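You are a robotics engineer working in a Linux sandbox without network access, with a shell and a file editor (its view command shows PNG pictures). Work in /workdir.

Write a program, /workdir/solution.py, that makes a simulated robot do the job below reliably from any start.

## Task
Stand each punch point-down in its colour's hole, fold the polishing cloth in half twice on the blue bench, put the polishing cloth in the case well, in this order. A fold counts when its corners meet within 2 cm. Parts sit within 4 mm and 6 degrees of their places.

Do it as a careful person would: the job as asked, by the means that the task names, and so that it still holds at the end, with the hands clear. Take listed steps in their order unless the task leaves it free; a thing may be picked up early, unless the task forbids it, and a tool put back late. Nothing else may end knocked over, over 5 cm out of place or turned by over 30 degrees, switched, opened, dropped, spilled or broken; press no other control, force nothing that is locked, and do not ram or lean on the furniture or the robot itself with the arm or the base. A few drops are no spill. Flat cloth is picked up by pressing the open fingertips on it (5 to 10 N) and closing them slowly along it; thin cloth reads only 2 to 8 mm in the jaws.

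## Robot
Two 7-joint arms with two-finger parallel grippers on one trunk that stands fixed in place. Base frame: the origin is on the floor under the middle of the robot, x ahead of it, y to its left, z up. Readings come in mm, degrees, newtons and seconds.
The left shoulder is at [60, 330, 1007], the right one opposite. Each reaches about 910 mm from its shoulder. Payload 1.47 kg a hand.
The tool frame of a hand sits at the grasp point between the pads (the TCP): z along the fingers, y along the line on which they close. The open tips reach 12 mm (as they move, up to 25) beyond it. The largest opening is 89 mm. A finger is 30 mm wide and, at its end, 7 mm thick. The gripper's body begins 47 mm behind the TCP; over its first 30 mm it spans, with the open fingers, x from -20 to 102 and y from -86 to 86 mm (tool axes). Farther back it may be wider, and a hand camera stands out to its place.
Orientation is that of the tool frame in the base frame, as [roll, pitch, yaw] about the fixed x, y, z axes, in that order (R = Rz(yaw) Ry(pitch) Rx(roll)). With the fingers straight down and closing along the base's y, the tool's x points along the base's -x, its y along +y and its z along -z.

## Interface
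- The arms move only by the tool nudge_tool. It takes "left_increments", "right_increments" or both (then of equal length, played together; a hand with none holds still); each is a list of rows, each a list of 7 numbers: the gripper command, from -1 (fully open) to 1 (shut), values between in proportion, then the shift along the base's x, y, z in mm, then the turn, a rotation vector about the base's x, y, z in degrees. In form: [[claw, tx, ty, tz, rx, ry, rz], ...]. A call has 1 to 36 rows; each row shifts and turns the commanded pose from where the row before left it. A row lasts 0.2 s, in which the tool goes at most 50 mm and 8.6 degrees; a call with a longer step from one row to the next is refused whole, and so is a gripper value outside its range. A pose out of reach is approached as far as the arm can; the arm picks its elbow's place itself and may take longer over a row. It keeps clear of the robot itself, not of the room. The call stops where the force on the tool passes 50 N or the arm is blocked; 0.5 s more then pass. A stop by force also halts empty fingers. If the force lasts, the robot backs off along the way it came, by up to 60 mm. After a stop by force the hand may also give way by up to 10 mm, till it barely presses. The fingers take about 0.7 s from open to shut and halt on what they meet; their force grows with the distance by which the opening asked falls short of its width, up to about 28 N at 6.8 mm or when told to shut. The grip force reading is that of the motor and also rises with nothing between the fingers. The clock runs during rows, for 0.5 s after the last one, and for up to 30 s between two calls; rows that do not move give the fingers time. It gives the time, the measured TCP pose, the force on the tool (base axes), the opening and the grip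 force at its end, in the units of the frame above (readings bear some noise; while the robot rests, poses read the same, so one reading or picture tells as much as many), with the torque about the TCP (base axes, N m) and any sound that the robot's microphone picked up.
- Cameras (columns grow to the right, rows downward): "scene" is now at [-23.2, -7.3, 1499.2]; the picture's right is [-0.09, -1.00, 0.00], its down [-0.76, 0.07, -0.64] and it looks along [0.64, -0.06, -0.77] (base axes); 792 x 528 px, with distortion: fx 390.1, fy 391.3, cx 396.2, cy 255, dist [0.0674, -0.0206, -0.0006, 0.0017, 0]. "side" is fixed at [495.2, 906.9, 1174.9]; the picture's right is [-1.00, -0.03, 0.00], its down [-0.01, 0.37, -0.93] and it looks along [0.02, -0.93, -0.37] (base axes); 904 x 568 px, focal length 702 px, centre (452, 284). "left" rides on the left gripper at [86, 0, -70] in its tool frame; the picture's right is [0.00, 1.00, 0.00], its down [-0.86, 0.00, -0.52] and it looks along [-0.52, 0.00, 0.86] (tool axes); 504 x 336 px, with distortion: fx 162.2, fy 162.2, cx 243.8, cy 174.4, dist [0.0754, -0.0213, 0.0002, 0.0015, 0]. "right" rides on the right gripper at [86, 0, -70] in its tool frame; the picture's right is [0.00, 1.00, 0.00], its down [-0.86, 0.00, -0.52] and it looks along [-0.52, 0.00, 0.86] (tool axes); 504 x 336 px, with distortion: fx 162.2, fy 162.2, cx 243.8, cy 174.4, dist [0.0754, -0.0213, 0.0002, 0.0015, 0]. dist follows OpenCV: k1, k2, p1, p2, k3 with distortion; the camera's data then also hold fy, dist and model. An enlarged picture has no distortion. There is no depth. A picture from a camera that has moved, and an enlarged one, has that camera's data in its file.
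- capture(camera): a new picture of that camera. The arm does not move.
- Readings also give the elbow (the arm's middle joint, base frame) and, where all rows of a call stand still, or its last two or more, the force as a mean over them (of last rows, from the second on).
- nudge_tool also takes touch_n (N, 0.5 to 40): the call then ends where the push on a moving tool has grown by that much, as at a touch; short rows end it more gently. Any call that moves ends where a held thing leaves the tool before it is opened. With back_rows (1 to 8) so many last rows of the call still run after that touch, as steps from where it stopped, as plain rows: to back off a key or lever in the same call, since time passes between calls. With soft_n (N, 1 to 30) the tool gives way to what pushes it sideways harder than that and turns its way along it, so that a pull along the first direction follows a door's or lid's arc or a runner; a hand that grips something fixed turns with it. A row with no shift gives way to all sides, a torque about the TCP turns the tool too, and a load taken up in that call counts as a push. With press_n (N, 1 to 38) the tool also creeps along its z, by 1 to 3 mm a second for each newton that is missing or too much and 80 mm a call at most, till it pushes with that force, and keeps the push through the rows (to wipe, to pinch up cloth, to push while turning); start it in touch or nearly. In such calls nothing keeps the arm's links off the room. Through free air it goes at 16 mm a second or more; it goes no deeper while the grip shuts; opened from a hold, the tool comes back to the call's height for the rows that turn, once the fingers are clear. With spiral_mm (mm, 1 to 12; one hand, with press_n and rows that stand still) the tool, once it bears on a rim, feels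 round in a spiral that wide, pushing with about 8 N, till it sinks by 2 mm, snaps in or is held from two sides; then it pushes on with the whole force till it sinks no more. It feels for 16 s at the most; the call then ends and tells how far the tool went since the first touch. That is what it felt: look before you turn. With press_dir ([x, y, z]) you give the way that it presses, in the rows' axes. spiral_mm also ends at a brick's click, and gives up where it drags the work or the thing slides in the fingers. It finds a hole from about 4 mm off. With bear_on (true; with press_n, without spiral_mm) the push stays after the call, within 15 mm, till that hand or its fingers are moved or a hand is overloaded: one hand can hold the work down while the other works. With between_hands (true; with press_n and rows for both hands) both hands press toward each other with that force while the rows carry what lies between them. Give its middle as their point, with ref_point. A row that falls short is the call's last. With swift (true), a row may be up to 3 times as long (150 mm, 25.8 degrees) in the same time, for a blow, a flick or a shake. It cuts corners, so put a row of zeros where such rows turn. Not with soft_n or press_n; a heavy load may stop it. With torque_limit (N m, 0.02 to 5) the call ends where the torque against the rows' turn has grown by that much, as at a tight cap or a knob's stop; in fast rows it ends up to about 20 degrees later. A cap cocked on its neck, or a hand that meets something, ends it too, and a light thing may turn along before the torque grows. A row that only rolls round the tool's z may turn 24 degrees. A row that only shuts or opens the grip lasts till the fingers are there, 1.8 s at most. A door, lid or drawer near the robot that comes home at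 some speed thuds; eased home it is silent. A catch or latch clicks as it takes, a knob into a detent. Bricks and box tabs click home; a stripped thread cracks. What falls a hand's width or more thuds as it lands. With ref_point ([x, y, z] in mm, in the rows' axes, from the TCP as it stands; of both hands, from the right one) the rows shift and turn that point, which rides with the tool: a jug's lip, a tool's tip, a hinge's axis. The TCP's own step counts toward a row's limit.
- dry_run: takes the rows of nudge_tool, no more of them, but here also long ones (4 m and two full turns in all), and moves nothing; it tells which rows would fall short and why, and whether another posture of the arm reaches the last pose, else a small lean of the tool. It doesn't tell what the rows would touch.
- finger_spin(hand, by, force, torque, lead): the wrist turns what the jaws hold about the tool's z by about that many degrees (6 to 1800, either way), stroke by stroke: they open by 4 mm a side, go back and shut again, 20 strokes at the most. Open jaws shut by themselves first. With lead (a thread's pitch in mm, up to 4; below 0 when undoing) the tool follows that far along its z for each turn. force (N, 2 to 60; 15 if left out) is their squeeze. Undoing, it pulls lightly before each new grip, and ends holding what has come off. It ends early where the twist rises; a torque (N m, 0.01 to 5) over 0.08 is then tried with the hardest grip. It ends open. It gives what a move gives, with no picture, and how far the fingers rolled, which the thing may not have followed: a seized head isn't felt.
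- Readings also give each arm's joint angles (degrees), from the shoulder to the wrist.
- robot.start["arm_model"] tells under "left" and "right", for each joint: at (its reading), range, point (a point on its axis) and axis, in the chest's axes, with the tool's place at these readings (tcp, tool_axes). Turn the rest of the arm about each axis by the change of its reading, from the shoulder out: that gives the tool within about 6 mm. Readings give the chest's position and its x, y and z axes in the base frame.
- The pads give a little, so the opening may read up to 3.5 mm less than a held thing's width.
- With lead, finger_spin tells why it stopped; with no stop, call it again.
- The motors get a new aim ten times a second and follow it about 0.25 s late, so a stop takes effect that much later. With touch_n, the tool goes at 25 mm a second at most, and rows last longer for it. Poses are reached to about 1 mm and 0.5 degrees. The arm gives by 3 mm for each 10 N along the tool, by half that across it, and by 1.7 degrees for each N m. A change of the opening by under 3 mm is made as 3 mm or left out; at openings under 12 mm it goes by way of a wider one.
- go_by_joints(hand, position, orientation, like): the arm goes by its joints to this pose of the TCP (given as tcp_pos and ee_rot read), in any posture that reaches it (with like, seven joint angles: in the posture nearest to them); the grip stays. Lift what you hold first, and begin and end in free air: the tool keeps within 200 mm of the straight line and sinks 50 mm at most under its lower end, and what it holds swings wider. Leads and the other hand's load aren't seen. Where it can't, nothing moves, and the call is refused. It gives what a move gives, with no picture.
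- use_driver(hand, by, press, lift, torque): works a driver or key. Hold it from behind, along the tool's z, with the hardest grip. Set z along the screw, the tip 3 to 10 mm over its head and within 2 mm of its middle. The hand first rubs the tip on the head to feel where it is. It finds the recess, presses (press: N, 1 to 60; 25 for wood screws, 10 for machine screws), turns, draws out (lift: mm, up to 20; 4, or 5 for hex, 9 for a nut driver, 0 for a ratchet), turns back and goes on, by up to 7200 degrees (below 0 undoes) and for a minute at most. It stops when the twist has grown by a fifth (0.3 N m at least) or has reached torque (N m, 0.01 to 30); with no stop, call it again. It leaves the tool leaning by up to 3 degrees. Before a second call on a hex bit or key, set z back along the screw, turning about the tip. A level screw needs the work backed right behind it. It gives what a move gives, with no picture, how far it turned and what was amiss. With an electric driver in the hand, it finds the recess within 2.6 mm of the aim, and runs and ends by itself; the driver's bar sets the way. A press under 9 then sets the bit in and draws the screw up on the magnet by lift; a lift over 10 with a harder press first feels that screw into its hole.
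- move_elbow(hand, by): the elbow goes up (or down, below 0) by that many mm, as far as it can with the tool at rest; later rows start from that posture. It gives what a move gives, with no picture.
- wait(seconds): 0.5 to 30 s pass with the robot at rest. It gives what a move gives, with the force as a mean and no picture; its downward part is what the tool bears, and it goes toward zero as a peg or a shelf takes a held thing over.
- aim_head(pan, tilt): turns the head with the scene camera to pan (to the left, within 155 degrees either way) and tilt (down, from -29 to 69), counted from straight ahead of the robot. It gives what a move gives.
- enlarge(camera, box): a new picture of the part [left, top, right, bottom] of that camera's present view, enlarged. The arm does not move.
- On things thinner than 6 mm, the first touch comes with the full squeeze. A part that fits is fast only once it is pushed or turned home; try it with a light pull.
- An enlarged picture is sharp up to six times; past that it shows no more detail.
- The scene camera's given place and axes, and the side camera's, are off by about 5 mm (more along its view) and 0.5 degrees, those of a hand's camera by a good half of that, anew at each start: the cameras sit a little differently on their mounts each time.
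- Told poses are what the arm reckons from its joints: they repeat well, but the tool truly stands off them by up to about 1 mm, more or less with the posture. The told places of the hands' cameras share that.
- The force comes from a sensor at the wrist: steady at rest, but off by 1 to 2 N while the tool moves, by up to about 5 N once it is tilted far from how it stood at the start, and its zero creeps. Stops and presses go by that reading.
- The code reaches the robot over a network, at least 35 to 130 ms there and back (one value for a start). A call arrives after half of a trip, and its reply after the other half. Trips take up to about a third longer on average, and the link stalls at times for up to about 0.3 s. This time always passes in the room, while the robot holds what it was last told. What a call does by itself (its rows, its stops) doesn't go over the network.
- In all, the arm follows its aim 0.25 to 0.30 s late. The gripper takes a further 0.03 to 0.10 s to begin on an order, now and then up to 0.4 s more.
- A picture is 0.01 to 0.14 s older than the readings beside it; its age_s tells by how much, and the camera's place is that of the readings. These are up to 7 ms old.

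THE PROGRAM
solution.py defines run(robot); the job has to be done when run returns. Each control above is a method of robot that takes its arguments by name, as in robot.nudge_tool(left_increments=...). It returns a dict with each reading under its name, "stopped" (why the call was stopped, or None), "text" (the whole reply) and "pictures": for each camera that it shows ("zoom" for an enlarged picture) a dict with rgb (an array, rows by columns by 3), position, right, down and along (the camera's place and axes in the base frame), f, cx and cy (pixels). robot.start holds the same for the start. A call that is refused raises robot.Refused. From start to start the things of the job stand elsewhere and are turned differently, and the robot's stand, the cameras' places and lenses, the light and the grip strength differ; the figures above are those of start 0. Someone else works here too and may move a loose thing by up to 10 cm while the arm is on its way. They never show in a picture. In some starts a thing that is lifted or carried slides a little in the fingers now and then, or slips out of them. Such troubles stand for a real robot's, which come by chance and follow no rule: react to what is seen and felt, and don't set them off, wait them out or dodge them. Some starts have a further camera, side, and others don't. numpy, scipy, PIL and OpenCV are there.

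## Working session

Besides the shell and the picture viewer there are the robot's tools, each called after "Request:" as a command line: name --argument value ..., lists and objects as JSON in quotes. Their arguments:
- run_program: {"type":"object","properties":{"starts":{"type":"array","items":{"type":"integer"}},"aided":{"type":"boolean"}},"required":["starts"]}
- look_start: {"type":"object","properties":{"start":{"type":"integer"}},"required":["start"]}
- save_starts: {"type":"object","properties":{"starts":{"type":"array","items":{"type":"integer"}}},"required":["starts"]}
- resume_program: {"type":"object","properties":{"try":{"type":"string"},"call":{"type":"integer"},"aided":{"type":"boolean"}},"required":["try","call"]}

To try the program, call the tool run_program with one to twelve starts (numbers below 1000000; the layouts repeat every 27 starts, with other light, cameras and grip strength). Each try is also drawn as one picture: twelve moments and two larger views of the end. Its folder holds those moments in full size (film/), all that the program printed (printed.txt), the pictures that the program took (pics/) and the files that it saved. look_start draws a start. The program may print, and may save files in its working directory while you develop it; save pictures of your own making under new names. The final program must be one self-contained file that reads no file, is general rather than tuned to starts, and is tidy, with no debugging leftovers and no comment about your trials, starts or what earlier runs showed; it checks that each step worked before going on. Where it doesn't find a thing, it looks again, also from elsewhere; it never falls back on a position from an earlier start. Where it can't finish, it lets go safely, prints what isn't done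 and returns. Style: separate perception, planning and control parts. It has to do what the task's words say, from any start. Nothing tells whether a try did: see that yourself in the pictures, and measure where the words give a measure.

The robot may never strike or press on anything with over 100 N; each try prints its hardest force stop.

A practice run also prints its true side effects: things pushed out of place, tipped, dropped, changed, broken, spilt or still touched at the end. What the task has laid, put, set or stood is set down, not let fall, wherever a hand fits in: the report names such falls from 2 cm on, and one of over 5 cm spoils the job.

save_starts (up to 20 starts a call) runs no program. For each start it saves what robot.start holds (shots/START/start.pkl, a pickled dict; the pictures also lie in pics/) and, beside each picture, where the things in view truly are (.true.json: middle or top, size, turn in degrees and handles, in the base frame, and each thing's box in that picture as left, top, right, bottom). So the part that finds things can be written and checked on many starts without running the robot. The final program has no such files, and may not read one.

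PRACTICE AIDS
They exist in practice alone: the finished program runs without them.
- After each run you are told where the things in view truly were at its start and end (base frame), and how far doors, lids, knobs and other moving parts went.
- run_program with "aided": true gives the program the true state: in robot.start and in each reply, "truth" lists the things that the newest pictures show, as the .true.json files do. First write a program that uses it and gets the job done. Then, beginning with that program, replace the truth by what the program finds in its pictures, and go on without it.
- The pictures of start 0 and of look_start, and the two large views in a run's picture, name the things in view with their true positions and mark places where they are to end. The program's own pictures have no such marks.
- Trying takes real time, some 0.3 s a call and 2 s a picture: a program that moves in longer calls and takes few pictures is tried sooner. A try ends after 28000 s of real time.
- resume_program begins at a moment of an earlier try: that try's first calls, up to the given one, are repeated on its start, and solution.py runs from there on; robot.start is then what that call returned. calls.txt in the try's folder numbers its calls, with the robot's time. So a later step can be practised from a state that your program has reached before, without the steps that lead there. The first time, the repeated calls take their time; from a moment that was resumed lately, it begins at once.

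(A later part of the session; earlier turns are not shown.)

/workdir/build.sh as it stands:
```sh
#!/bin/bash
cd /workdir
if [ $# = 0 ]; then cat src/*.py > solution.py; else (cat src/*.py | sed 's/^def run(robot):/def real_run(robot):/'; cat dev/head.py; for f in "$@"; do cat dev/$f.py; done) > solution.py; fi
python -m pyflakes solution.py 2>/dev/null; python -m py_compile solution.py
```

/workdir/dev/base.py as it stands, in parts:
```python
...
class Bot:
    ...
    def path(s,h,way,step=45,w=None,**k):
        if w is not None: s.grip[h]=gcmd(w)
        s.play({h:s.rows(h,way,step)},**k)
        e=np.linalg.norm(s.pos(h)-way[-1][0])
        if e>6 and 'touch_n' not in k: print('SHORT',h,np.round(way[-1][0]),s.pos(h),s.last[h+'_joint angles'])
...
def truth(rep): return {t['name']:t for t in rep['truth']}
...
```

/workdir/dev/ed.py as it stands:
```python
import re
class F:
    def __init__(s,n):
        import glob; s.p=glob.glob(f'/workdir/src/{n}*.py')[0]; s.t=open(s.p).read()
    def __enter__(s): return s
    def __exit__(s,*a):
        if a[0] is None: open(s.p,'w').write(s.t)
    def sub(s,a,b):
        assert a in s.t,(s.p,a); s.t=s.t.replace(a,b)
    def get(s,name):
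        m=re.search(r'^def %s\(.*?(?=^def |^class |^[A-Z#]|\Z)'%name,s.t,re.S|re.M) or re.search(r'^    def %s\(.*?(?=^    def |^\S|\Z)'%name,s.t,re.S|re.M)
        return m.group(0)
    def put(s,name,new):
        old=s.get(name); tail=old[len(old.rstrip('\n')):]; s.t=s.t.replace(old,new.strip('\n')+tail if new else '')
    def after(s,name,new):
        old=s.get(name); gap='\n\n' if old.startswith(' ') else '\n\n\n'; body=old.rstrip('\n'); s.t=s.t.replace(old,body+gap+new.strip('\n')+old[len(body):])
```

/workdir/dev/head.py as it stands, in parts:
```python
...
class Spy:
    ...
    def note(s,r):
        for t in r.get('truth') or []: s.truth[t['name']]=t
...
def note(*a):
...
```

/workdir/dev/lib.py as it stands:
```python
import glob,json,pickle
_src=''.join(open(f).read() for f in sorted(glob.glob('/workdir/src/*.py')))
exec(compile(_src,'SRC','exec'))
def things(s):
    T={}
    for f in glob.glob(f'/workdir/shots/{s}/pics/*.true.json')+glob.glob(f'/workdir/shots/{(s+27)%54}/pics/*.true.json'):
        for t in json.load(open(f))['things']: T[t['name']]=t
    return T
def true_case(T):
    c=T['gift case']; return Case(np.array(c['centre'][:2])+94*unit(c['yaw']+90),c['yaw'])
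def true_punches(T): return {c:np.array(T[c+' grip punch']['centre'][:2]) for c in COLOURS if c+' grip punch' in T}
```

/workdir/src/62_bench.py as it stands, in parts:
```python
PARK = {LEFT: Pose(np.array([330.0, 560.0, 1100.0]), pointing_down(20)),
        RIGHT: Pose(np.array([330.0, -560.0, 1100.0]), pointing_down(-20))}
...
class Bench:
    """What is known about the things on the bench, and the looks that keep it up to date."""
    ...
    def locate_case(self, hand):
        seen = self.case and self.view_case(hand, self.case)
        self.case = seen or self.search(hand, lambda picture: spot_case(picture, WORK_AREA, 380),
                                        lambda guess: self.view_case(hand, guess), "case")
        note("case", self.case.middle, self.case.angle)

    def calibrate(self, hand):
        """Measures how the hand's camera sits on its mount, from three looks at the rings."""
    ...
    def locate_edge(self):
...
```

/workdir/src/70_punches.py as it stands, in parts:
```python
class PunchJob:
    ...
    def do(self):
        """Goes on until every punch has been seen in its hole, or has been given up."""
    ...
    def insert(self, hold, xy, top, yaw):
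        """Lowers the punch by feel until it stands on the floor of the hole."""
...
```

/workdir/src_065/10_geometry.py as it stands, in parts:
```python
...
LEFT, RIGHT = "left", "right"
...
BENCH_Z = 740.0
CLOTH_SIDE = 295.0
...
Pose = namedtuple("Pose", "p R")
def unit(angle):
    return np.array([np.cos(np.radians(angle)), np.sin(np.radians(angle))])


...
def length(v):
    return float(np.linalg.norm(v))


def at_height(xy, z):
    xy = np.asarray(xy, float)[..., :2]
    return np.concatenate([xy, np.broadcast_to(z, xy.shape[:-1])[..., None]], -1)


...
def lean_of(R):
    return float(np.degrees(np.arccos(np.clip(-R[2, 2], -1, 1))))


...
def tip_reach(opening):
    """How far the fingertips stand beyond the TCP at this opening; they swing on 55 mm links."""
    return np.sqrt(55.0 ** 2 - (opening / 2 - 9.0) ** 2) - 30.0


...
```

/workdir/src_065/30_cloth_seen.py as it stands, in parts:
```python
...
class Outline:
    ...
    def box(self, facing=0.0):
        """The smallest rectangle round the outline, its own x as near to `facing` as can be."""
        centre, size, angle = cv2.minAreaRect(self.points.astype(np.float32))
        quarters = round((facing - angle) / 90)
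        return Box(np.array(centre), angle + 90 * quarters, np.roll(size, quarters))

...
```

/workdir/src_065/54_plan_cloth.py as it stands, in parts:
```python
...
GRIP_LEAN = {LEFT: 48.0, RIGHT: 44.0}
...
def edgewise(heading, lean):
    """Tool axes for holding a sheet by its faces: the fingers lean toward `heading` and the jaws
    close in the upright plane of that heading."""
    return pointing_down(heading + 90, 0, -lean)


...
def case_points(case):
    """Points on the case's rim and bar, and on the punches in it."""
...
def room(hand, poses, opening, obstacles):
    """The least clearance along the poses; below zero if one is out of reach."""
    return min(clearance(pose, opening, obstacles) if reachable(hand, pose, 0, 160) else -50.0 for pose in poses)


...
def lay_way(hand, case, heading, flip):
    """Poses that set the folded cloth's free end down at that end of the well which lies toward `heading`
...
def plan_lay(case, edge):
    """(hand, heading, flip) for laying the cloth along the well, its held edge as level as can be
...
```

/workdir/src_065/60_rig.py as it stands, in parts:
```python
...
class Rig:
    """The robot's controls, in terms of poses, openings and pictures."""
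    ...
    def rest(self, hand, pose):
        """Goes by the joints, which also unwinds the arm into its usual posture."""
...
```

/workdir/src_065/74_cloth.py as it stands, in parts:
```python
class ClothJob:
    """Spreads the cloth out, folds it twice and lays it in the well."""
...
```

View /workdir/v/a.png

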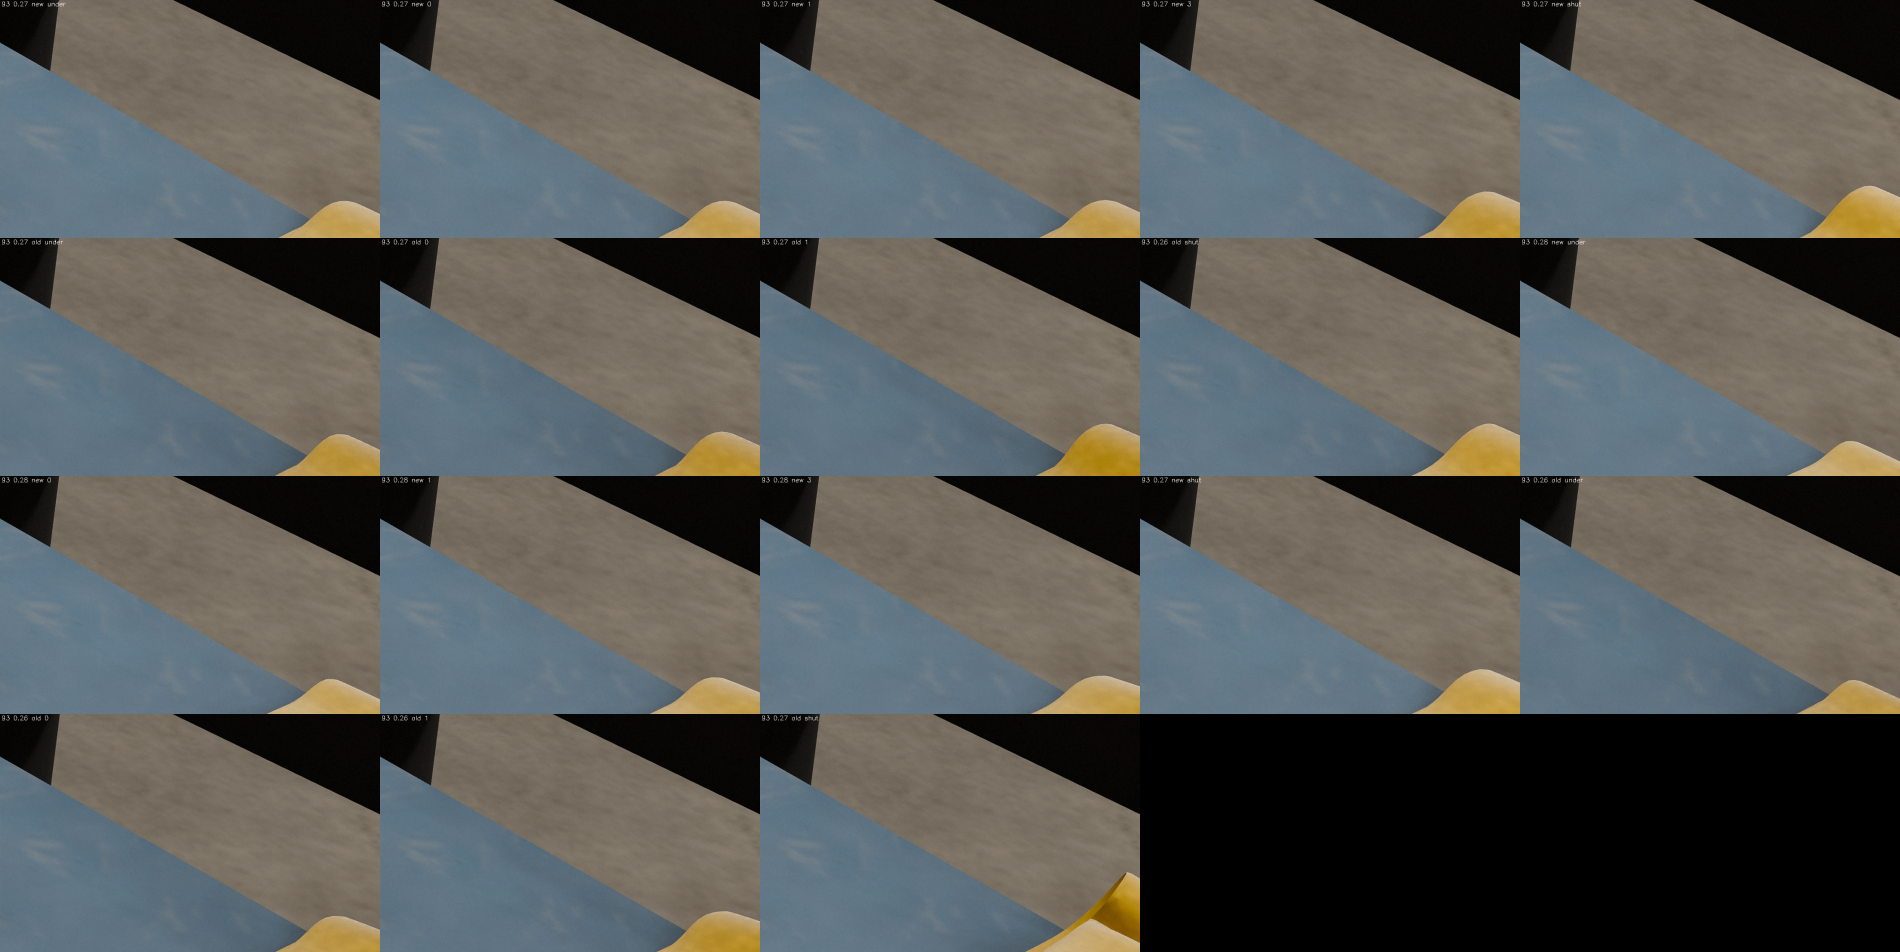

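```bash
cd /workdir; for s in 121 133; do echo == $s; grep -v "mount\|rack\|case \[" runs/064_start$s/printed.txt | cut -c1-170 | awk '/cloth \[/{last=$0; next} {if(last!="")print last; last=""; print}' | sed 's/cloth \[[^]]*\] //' | head -90; done
```

```text
== 121
#150 225 holes 9 {}
#159 238 | open 0.38 top 57 d [89, 214, 235]  
#159 238 flat? 0.361 [196.4, 192.4, 143.0, 133.6]
#166 248 | open 0.37 top 57 d [76, 224, 232]  
#166 248 corner [527.9, 412.2] 194.2 17.2
#173 265 | open 0.68 top 17 d [184, 295, 419]  
#173 265 flat? 0.647 [287.6, 180.2, 253.6, 290.4]
#179 276 | open 0.68 top 24 d [183, 293, 408]  
#179 276 corner [579.4, 452.6] 191.1 2.3
#186 293 | open 0.98 top 8 d [287, 396, 421] [1, 1, 1, 1] 
#186 293 flat? 0.945 [282.9, 282.7, 282.8, 288.0]
#208 331 | open 1.00 top 5 d [291, 409, 421] [1, 1, 1, 1] 
#208 331 tent [552.7, 358.5] -56.6 [13.0, 13.0, 16.0, 16.0, 14.0, 6.0, 2.0, 1.0]
#217 354  hold (2.4, 27.8) (2.4, 28.3)
#226 370 | open 0.52 top 19 d [8, 11, 290, 297, 298, 304] [1, 1, 1, 3] 
#226 370 folded? [5.0, 7.8] 0.952
#248 404 | open 0.52 top 18 d [6, 11, 290, 295, 297, 302] [1, 1, -6, -7] 
#251 413  hold (3.2, 27.8)
#253 416  page 294.5 12.8 -5.0
#265 433 | open 0.28 top 26 d [3, 10, 13, 15, 19, 20] 595,673,2 604,664,1 594,674,5 613,668,1 
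#265 433 folded? [2.9, 9.0] 0.955
#267 436 lay left [180, 0]
#274 448 | open 0.28 top 25 d [3, 11, 13, 15, 19, 21] 444,672,2 452,662,1 443,673,5 462,666,1 
#277 456  hold (4.5, 28.1)
#288 478 cloth well [608.8, -5.1] (array([597.,  -8.]), -6.4) | open 0.28 top 32 d [10, 10, 11, 13, 21, 24] 624,87,7 630,79,7 611,88,9 635,88,9 [597.0, -7.0, 751.0]
#288 478 folded? [13.0, 14.9] 0.934
#294 497  hold (1.6, 26.7)
#306 516 cloth well [608.8, -5.8] None | open 0.18 top 63 d [53, 128, 169]  [529.0, 311.0, 759.0]
#311 523 | open 0.18 top 63 d [53, 128, 169]  
#311 523 folded? [-8.7, 2.5] 0.710
#311 523 folded? [-8.7, -145.0] 0.710
#311 523 flat? 0.170 [93.5, 110.6, 94.4, 132.9]
#318 538 | open 0.19 top 50 d [46, 138, 172]  
#318 538 corner [482.6, 425.9] 189.9 21.5
#325 555 | open 0.23 top 51 d [42, 192, 231]  
#325 555 folded? [-31.6, -57.3] 0.656
#325 555 flat? 0.208 [72.8, 233.9, 74.5, 161.7]
#332 566 | open 0.23 top 46 d [37, 196, 221]  
#332 566 corner [538.1, 433.6] 185.0 11.3
#339 583 | open 0.26 top 56 d [74, 236, 241]  
#339 583 folded? [-23.3, -59.3] 0.715
#339 583 flat? 0.240 [110.8, 231.4, 6.5, 241.4]
#345 593 | open 0.26 top 47 d [95, 238, 239]  
#345 593 corner [545.2, 413.6] 154.6 5.3
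#352 610 | open 0.63 top 20 d [166, 287, 390]  
#352 610 folded? [105.9, 30.7] 0.625
#352 610 flat? 0.593 [268.8, 169.7, 253.5, 294.8]
#359 623 | open 0.64 top 17 d [163, 282, 382]  
#359 623 corner [567.8, 418.4] 180.7 5.5
#366 640 | open 0.95 top 19 d [253, 395, 396] [1, 1, 1, 1] 
#366 640 folded? [143.0, -4.0] 0.941
#366 640 flat? 0.915 [286.1, 283.6, 281.4, 266.7]
#372 651 | open 0.96 top 16 d [281, 398, 413] [-1, 1, 1, 1] 
#372 651 corner [688.9, 464.6] 191.7 3.2
#379 669 | open 0.65 top 15 d [151, 295, 417]  
#379 669 folded? [127.7, 15.9] 0.621
#379 669 flat? 0.611 [285.1, 152.3, 273.9, 290.2]
#386 681 | open 0.65 top 27 d [148, 288, 407]  
#386 681 corner [566.6, 449.3] 187.1 6.2
#393 698 | open 0.98 top 6 d [287, 397, 423] [1, 1, 1, 1] 
#393 698 folded? [149.4, 2.1] 0.934
#393 698 flat? 0.947 [282.6, 284.7, 285.2, 286.9]
#415 738 | open 1.00 top 6 d [289, 410, 422] [1, 1, 1, 1] 
#415 738 tent [549.9, 361.2] -56.8 [13.0, 13.0, 17.0, 16.0, 15.0, 6.0, 2.0, 1.0]
#424 762  hold (2.4, 28.1) (2.4, 27.8)
#433 781 | open 0.51 top 19 d [4, 8, 294, 296, 299, 300] [3, 1, 1, 3] 
#433 781 folded? [6.5, 5.8] 0.939
#455 817 | open 0.51 top 16 d [4, 7, 289, 291, 293, 295] [3, 1, -12, -10] 
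#457 823  hold (2.9, 27.8)
#459 826  page 293.1 14.9 0.9
#471 844 | open 0.28 top 14 d [4, 5, 6, 6, 8, 10] 609,666,2 611,663,1 605,665,6 615,665,3 
#471 844 folded? [2.7, 4.4] 0.977
#473 847 lay left [180, 0]
#480 860 | open 0.28 top 12 d [4, 4, 5, 6, 8, 10] 448,672,2 451,670,1 445,671,6 454,672,3 
#483 868  hold (6.1, 27.3)
#494 891 cloth well [608.8, -5.4] (array([598., -11.]), -9.3) | open 0.28 top 24 d [9, 11, 11, 15, 16, 24] 639,78,14 631,81,7 617,86,10 632,87,14 [598.0, -9.0, 750.0]
#494 891 folded? [10.7, 14.8] 0.942
#500 910  hold (3.2, 28.2)
#512 928 cloth well [608.6, -5.4] None | open 0.24 top 52 d [42, 78, 111]  [516.0, 313.0, 757.0]
#517 934 | open 0.24 top 52 d [42, 78, 111]  
#517 934 folded? [-4.2, 46.5] 0.646
#517 934 folded? [-4.2, -101.0] 0.646
#517 934 flat? 0.206 [49.3, 161.5, 126.0, 191.3]
#523 944 | open 0.24 top 46 d [43, 82, 113]  
#523 944 corner [491.2, 429.5] 232.3 22.2
#530 962 | open 0.43 top 25 d [22, 59, 214, 227, 274, 286] [1, 2, 3, 1] 
#530 962 folded? [0.6, 7.5] 0.809
#530 962 flat? 0.417 [68.2, 304.1, 130.5, 273.1]
#536 977 | open 0.43 top 26 d [17, 61, 204, 216, 264, 276] [1, 3, 5, 1] 
#536 977 corner [593.4, 414.4] 187.6 3.7
== 133
#152 219 holes 9 {}
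#161 233 | open 0.43 top 55 d [78, 240, 264]  
#161 233 flat? 0.388 [118.1, 217.4, 176.7, 155.0]
#168 244 | open 0.44 top 36 d [71, 226, 235]  
#168 244 corner [543.1, 404.1] 180.2 5.6
#175 261 | open 0.71 top 17 d [167, 305, 420]  
#175 261 flat? 0.663 [287.3, 164.9, 287.3, 289.0]
#181 272 | open 0.72 top 19 d [167, 300, 414]  
#181 272 corner [598.4, 450.2] 189.9 2.9
#188 290 | open 0.98 top 10 d [286, 395, 423] [5, 1, 1, 1] 
#188 290 flat? 0.934 [281.7, 280.5, 284.0, 287.1]
#210 328 | open 1.00 top 6 d [289, 409, 422] [1, 1, 1, 1] 
#210 328 tent [554.0, 357.8] -56.4 [13.0, 13.0, 16.0, 16.0, 14.0, 6.0, 2.0, 2.0]
#219 362  hold (2.3, 20.8) (2.7, 10.5)
#228 380 | open 0.51 top 18 d [7, 7, 293, 297, 297, 301] [3, 1, 1, 3] 
#228 380 folded? [1.9, 3.4] 0.962
#250 415 | open 0.51 top 17 d [7, 8, 288, 293, 293, 298] [3, 1, -12, -9] 
#252 421  hold (3.0, 27.9)
#254 424  page 290.3 14.2 -0.3
#266 441 | open 0.28 top 14 d [4, 5, 6, 7, 9, 10] 604,673,2 608,669,1 602,669,5 612,670,2 
#266 441 folded? [2.1, 2.3] 0.965
#268 444 lay right [180, 0]
#280 466 | open 0.27 top 11 d [4, 5, 6, 7, 9, 10] 444,166,2 448,162,1 442,162,5 452,163,2 
#285 477  hold (4.6, 27.8)
#296 497 cloth well [709.8, -87.5] (array([695., -84.]), 2.7) | open 0.29 top 27 d [6, 8, 12, 51, 54, 56] 782,-39,8 776,-41,7 744,-2,27 782,-31,9 [694.0, -83.0, 750.0]
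#296 497 folded? [17.9, 30.8] 0.837
#304 522  hold (2.7, 28.0)
#318 545 cloth well [709.8, -87.4] None | open 0.20 top 60 d [12, 38, 45, 46, 53, 60] [1, 1, 7, 4] [509.0, 200.0, 762.0]
#323 552 | open 0.20 top 60 d [12, 38, 45, 46, 53, 60] [1, 1, 7, 4] 
#323 552 folded? [4.6, 14.0] 0.603
#323 552 folded? [4.6, -133.5] 0.603
#323 552 flat? 0.170 [163.7, 150.9, 133.9, 42.4]
#329 562 | open 0.20 top 51 d [12, 38, 38, 47, 59, 64] [1, 1, 5, 5] 
#329 562 corner [492.5, 417.5] 181.8 4.9
#336 579 | open 0.50 top 17 d [11, 35, 247, 250, 264, 268] [1, 2, 1, 1] 
#336 579 folded? [3.6, -5.2] 0.925
#348 599 | open 0.50 top 19 d [13, 35, 252, 259, 273, 281] [-9, -5, 1, 1] 
#350 606  hold (3.4, 28.3)
#352 609  page 279.6 9.5 -5.0
#364 627 | open 0.26 top 32 d [5, 18, 21, 38, 40, 48] 591,677,3 608,665,1 592,673,1 563,648,1 
#364 627 folded? [0.5, 4.4] 0.935
#366 632 lay right [180, 0]
#378 653 | open 0.27 top 32 d [4, 17, 20, 38, 38, 47] 434,168,3 451,157,1 436,165,1 407,141,1 
#383 664  hold (8.0, 22.7)
#394 685 cloth well [710.0, -87.6] (array([681., -88.]), -0.4) | open 0.27 top 40 d [12, 17, 19, 25, 27, 38] 757,-32,9 771,-52,13 771,-42,7 766,-69,7 [681.0, -88.0, 752.0
#394 685 folded? [4.1, 9.4] 0.932
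Done.
sim 689.4 real 1453 calls 396
```

```bash
cd /workdir; python - <<'E'
import sys; sys.path.insert(0,'/workdir/dev')
from ed import F
with F('54') as f:
    f.sub("GRIP_LEAN = {LEFT: 48.0, RIGHT: 44.0}","GRIP_LEAN = {LEFT: 70.0, RIGHT: 60.0}        # a steeper finger would scrape the top layer back")
    f.sub("((10, 45, GRIP_LEAN[hand] - 10), (70, 150, 15)","((10, 45, 40), (70, 150, 15)")
    f.sub("max(0, 275 - edge)}","max(0, 320 - edge)}")
    f.put('scoop_way','''
def scoop_way(hand, grip, heading, thickness):
    """(opening, pose) pairs that bring the lower fingertip under jutting cloth, even if it droops, raise
    it, and close the upper finger on it."""
    R = edgewise(heading, GRIP_LEAN[hand])
    upward = R[:, 1] * np.sign(R[2, 1])
    wide = 66 / upward[2]
    stations = [(wide, 50, 90), (wide, 50, -32), (wide, 0, -32), (wide, 6, -16), (wide, 7, -4), (60, 4, 3),
                (44, 1, 5), (26, 1, 5), (thickness + 8, 1, 5), (thickness, 1, 5)]
    return [(opening, Pose(at_height(grip - back * unit(heading), BENCH_Z + height) + opening / 2 * upward
                           - tip_reach(opening) * R[:, 2], R)) for opening, back, height in stations]
''')
    f.sub("(70, 75, 50), (0, 40, 42), (-35, 24, 37), (-60, 18, 35)]","(70, 75, 50), (0, 40, 44), (-30, 26, 42), (-52, 19, 42)]")
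    f.sub("upright = 35 - np.degrees","upright = 42 - np.degrees")
with F('30') as f:
    f.put('is_folded','''
def is_folded(cloth, times, fill):
    """Whether the outline is the trim rectangle of a cloth folded that often, and fills that share of it.
    Layers that miss one another by 2 cm would widen it by at least 1 cm, or notch it."""
    size = np.sort(cloth.box().size)
    excess = size - [CLOTH_SIDE / 2, CLOTH_SIDE / times]
    note("folded?", excess, "%.3f" % (cloth.area / size.prod()))
    return -8 < excess.min() and excess.max() < 14 and cloth.area > fill * size.prod()
''')
with F('74') as f:
    f.sub("MOST_STEPS = 24","MOST_STEPS = 40")
    f.sub("is_folded(bench.cloth, 2):","is_folded(bench.cloth, 2, 0.95):")
    f.sub("is_folded(bench.cloth, 1):","is_folded(bench.cloth, 1, 0.955 if self.hung else 0.925):")
    f.sub("is_folded(cloth, 2) and","is_folded(cloth, 2, 0.943) and")
E
python - <<'E'
import sys; sys.path.insert(0,'/workdir/dev')
from lib import *
for n in range(27):
    T=things(n); c=true_case(T); e=T['blue bench']['top'][0]-423
    h,*m=plan_lay(c,e); w=lay_way(h,c,*m); ob=case_points(c)
    print(n,h,m,round(room(h,w,0,ob)),[round(lean_of(p.R)) for p in w],'skew',round(max(np.degrees(np.arcsin(abs(p.R[2,0]))) for p in w[1:])))
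E
cat > dev/f3.py <<'E'
_stow=ClothJob.stow
def frame_print(tag,origin,heading):
    t=S.truth['polishing cloth']; K=np.array(t['own_corners'],float); D=max(length(a-b) for a in K for b in K)
    Q=(K[:,:2]-K[:,:2].mean(0))@np.array([unit(heading),unit(heading+90)]).T
    print('   >>',tag,'gap %d'%D,' '.join('(%d,%d,%d)'%(q[0],q[1],k[2]-740) for q,k in zip(Q,K)),'top',t['top_z']-740)
def stow(self):
    frame_print('bench',None,self.bench.cloth.box().angle); self.manner=plan_lay(self.bench.case,self.bench.edge)
    return _stow(self)
ClothJob.stow=stow
_view=Bench.view_well
def view_well(self,hand):
    r=_view(self,hand)
    if r is not None: frame_print('well',None,self.case.angle+plan_lay(self.case,self.edge)[1])
    return r
Bench.view_well=view_well
def trial(S):
    rig=Rig(S); b=Bench(rig); rig.rest(RIGHT,PARK[RIGHT]); b.locate_case(LEFT); b.calibrate(LEFT); b.locate_edge()
    ClothJob.MOST_STEPS=9
    ClothJob(rig,b).do()
E
./build.sh f3
```

```text
0 left [0, 180] 8 [45, 55, 50, 44, 42, 42] skew 0
1 left [180, 0] 8 [61, 60, 50, 44, 42, 42] skew 3
2 right [0, 180] 8 [45, 55, 50, 44, 42, 42] skew 0
3 left [180, 0] 8 [54, 59, 51, 44, 42, 42] skew 6
4 left [180, 0] 8 [61, 62, 50, 44, 42, 42] skew 2
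5 right [180, 0] 8 [45, 55, 50, 44, 42, 42] skew 0
6 left [180, 0] 8 [45, 55, 50, 44, 42, 42] skew 0
7 right [0, 180] 8 [57, 56, 50, 44, 42, 42] skew 1
8 right [0, 180] 8 [49, 55, 50, 44, 42, 42] skew 0
9 right [0, 180] 4 [51, 58, 52, 46, 44, 44] skew 12
10 right [0, 180] 8 [53, 55, 50, 44, 42, 42] skew 0
11 left [0, 180] 8 [58, 55, 50, 44, 42, 42] skew 0
12 left [180, 0] 8 [53, 57, 50, 44, 42, 42] skew 4
13 left [180, 0] 8 [45, 55, 50, 44, 42, 42] skew 0
14 left [0, 180] 8 [47, 55, 50, 44, 42, 42] skew 0
15 left [180, 0] 8 [45, 55, 50, 44, 42, 42] skew 0
16 left [180, 0] 8 [56, 55, 50, 44, 42, 42] skew 0
17 right [0, 180] 8 [53, 55, 50, 44, 42, 42] skew 0
18 left [180, 0] 8 [45, 55, 50, 44, 42, 42] skew 0
19 left [0, 180] 8 [45, 55, 50, 44, 42, 42] skew 0
20 left [180, 0] 8 [45, 55, 50, 44, 42, 42] skew 0
21 left [180, 0] 8 [45, 55, 50, 44, 42, 42] skew 0
22 left [180, 0] 8 [45, 55, 50, 44, 42, 42] skew 0
23 right [0, 180] 8 [45, 55, 50, 44, 42, 42] skew 0
24 left [0, 180] 8 [51, 55, 50, 44, 42, 42] skew 0
25 right [180, 0] 8 [46, 55, 50, 44, 42, 42] skew 0
26 right [180, 0] 8 [45, 55, 50, 44, 42, 42] skew 0
```

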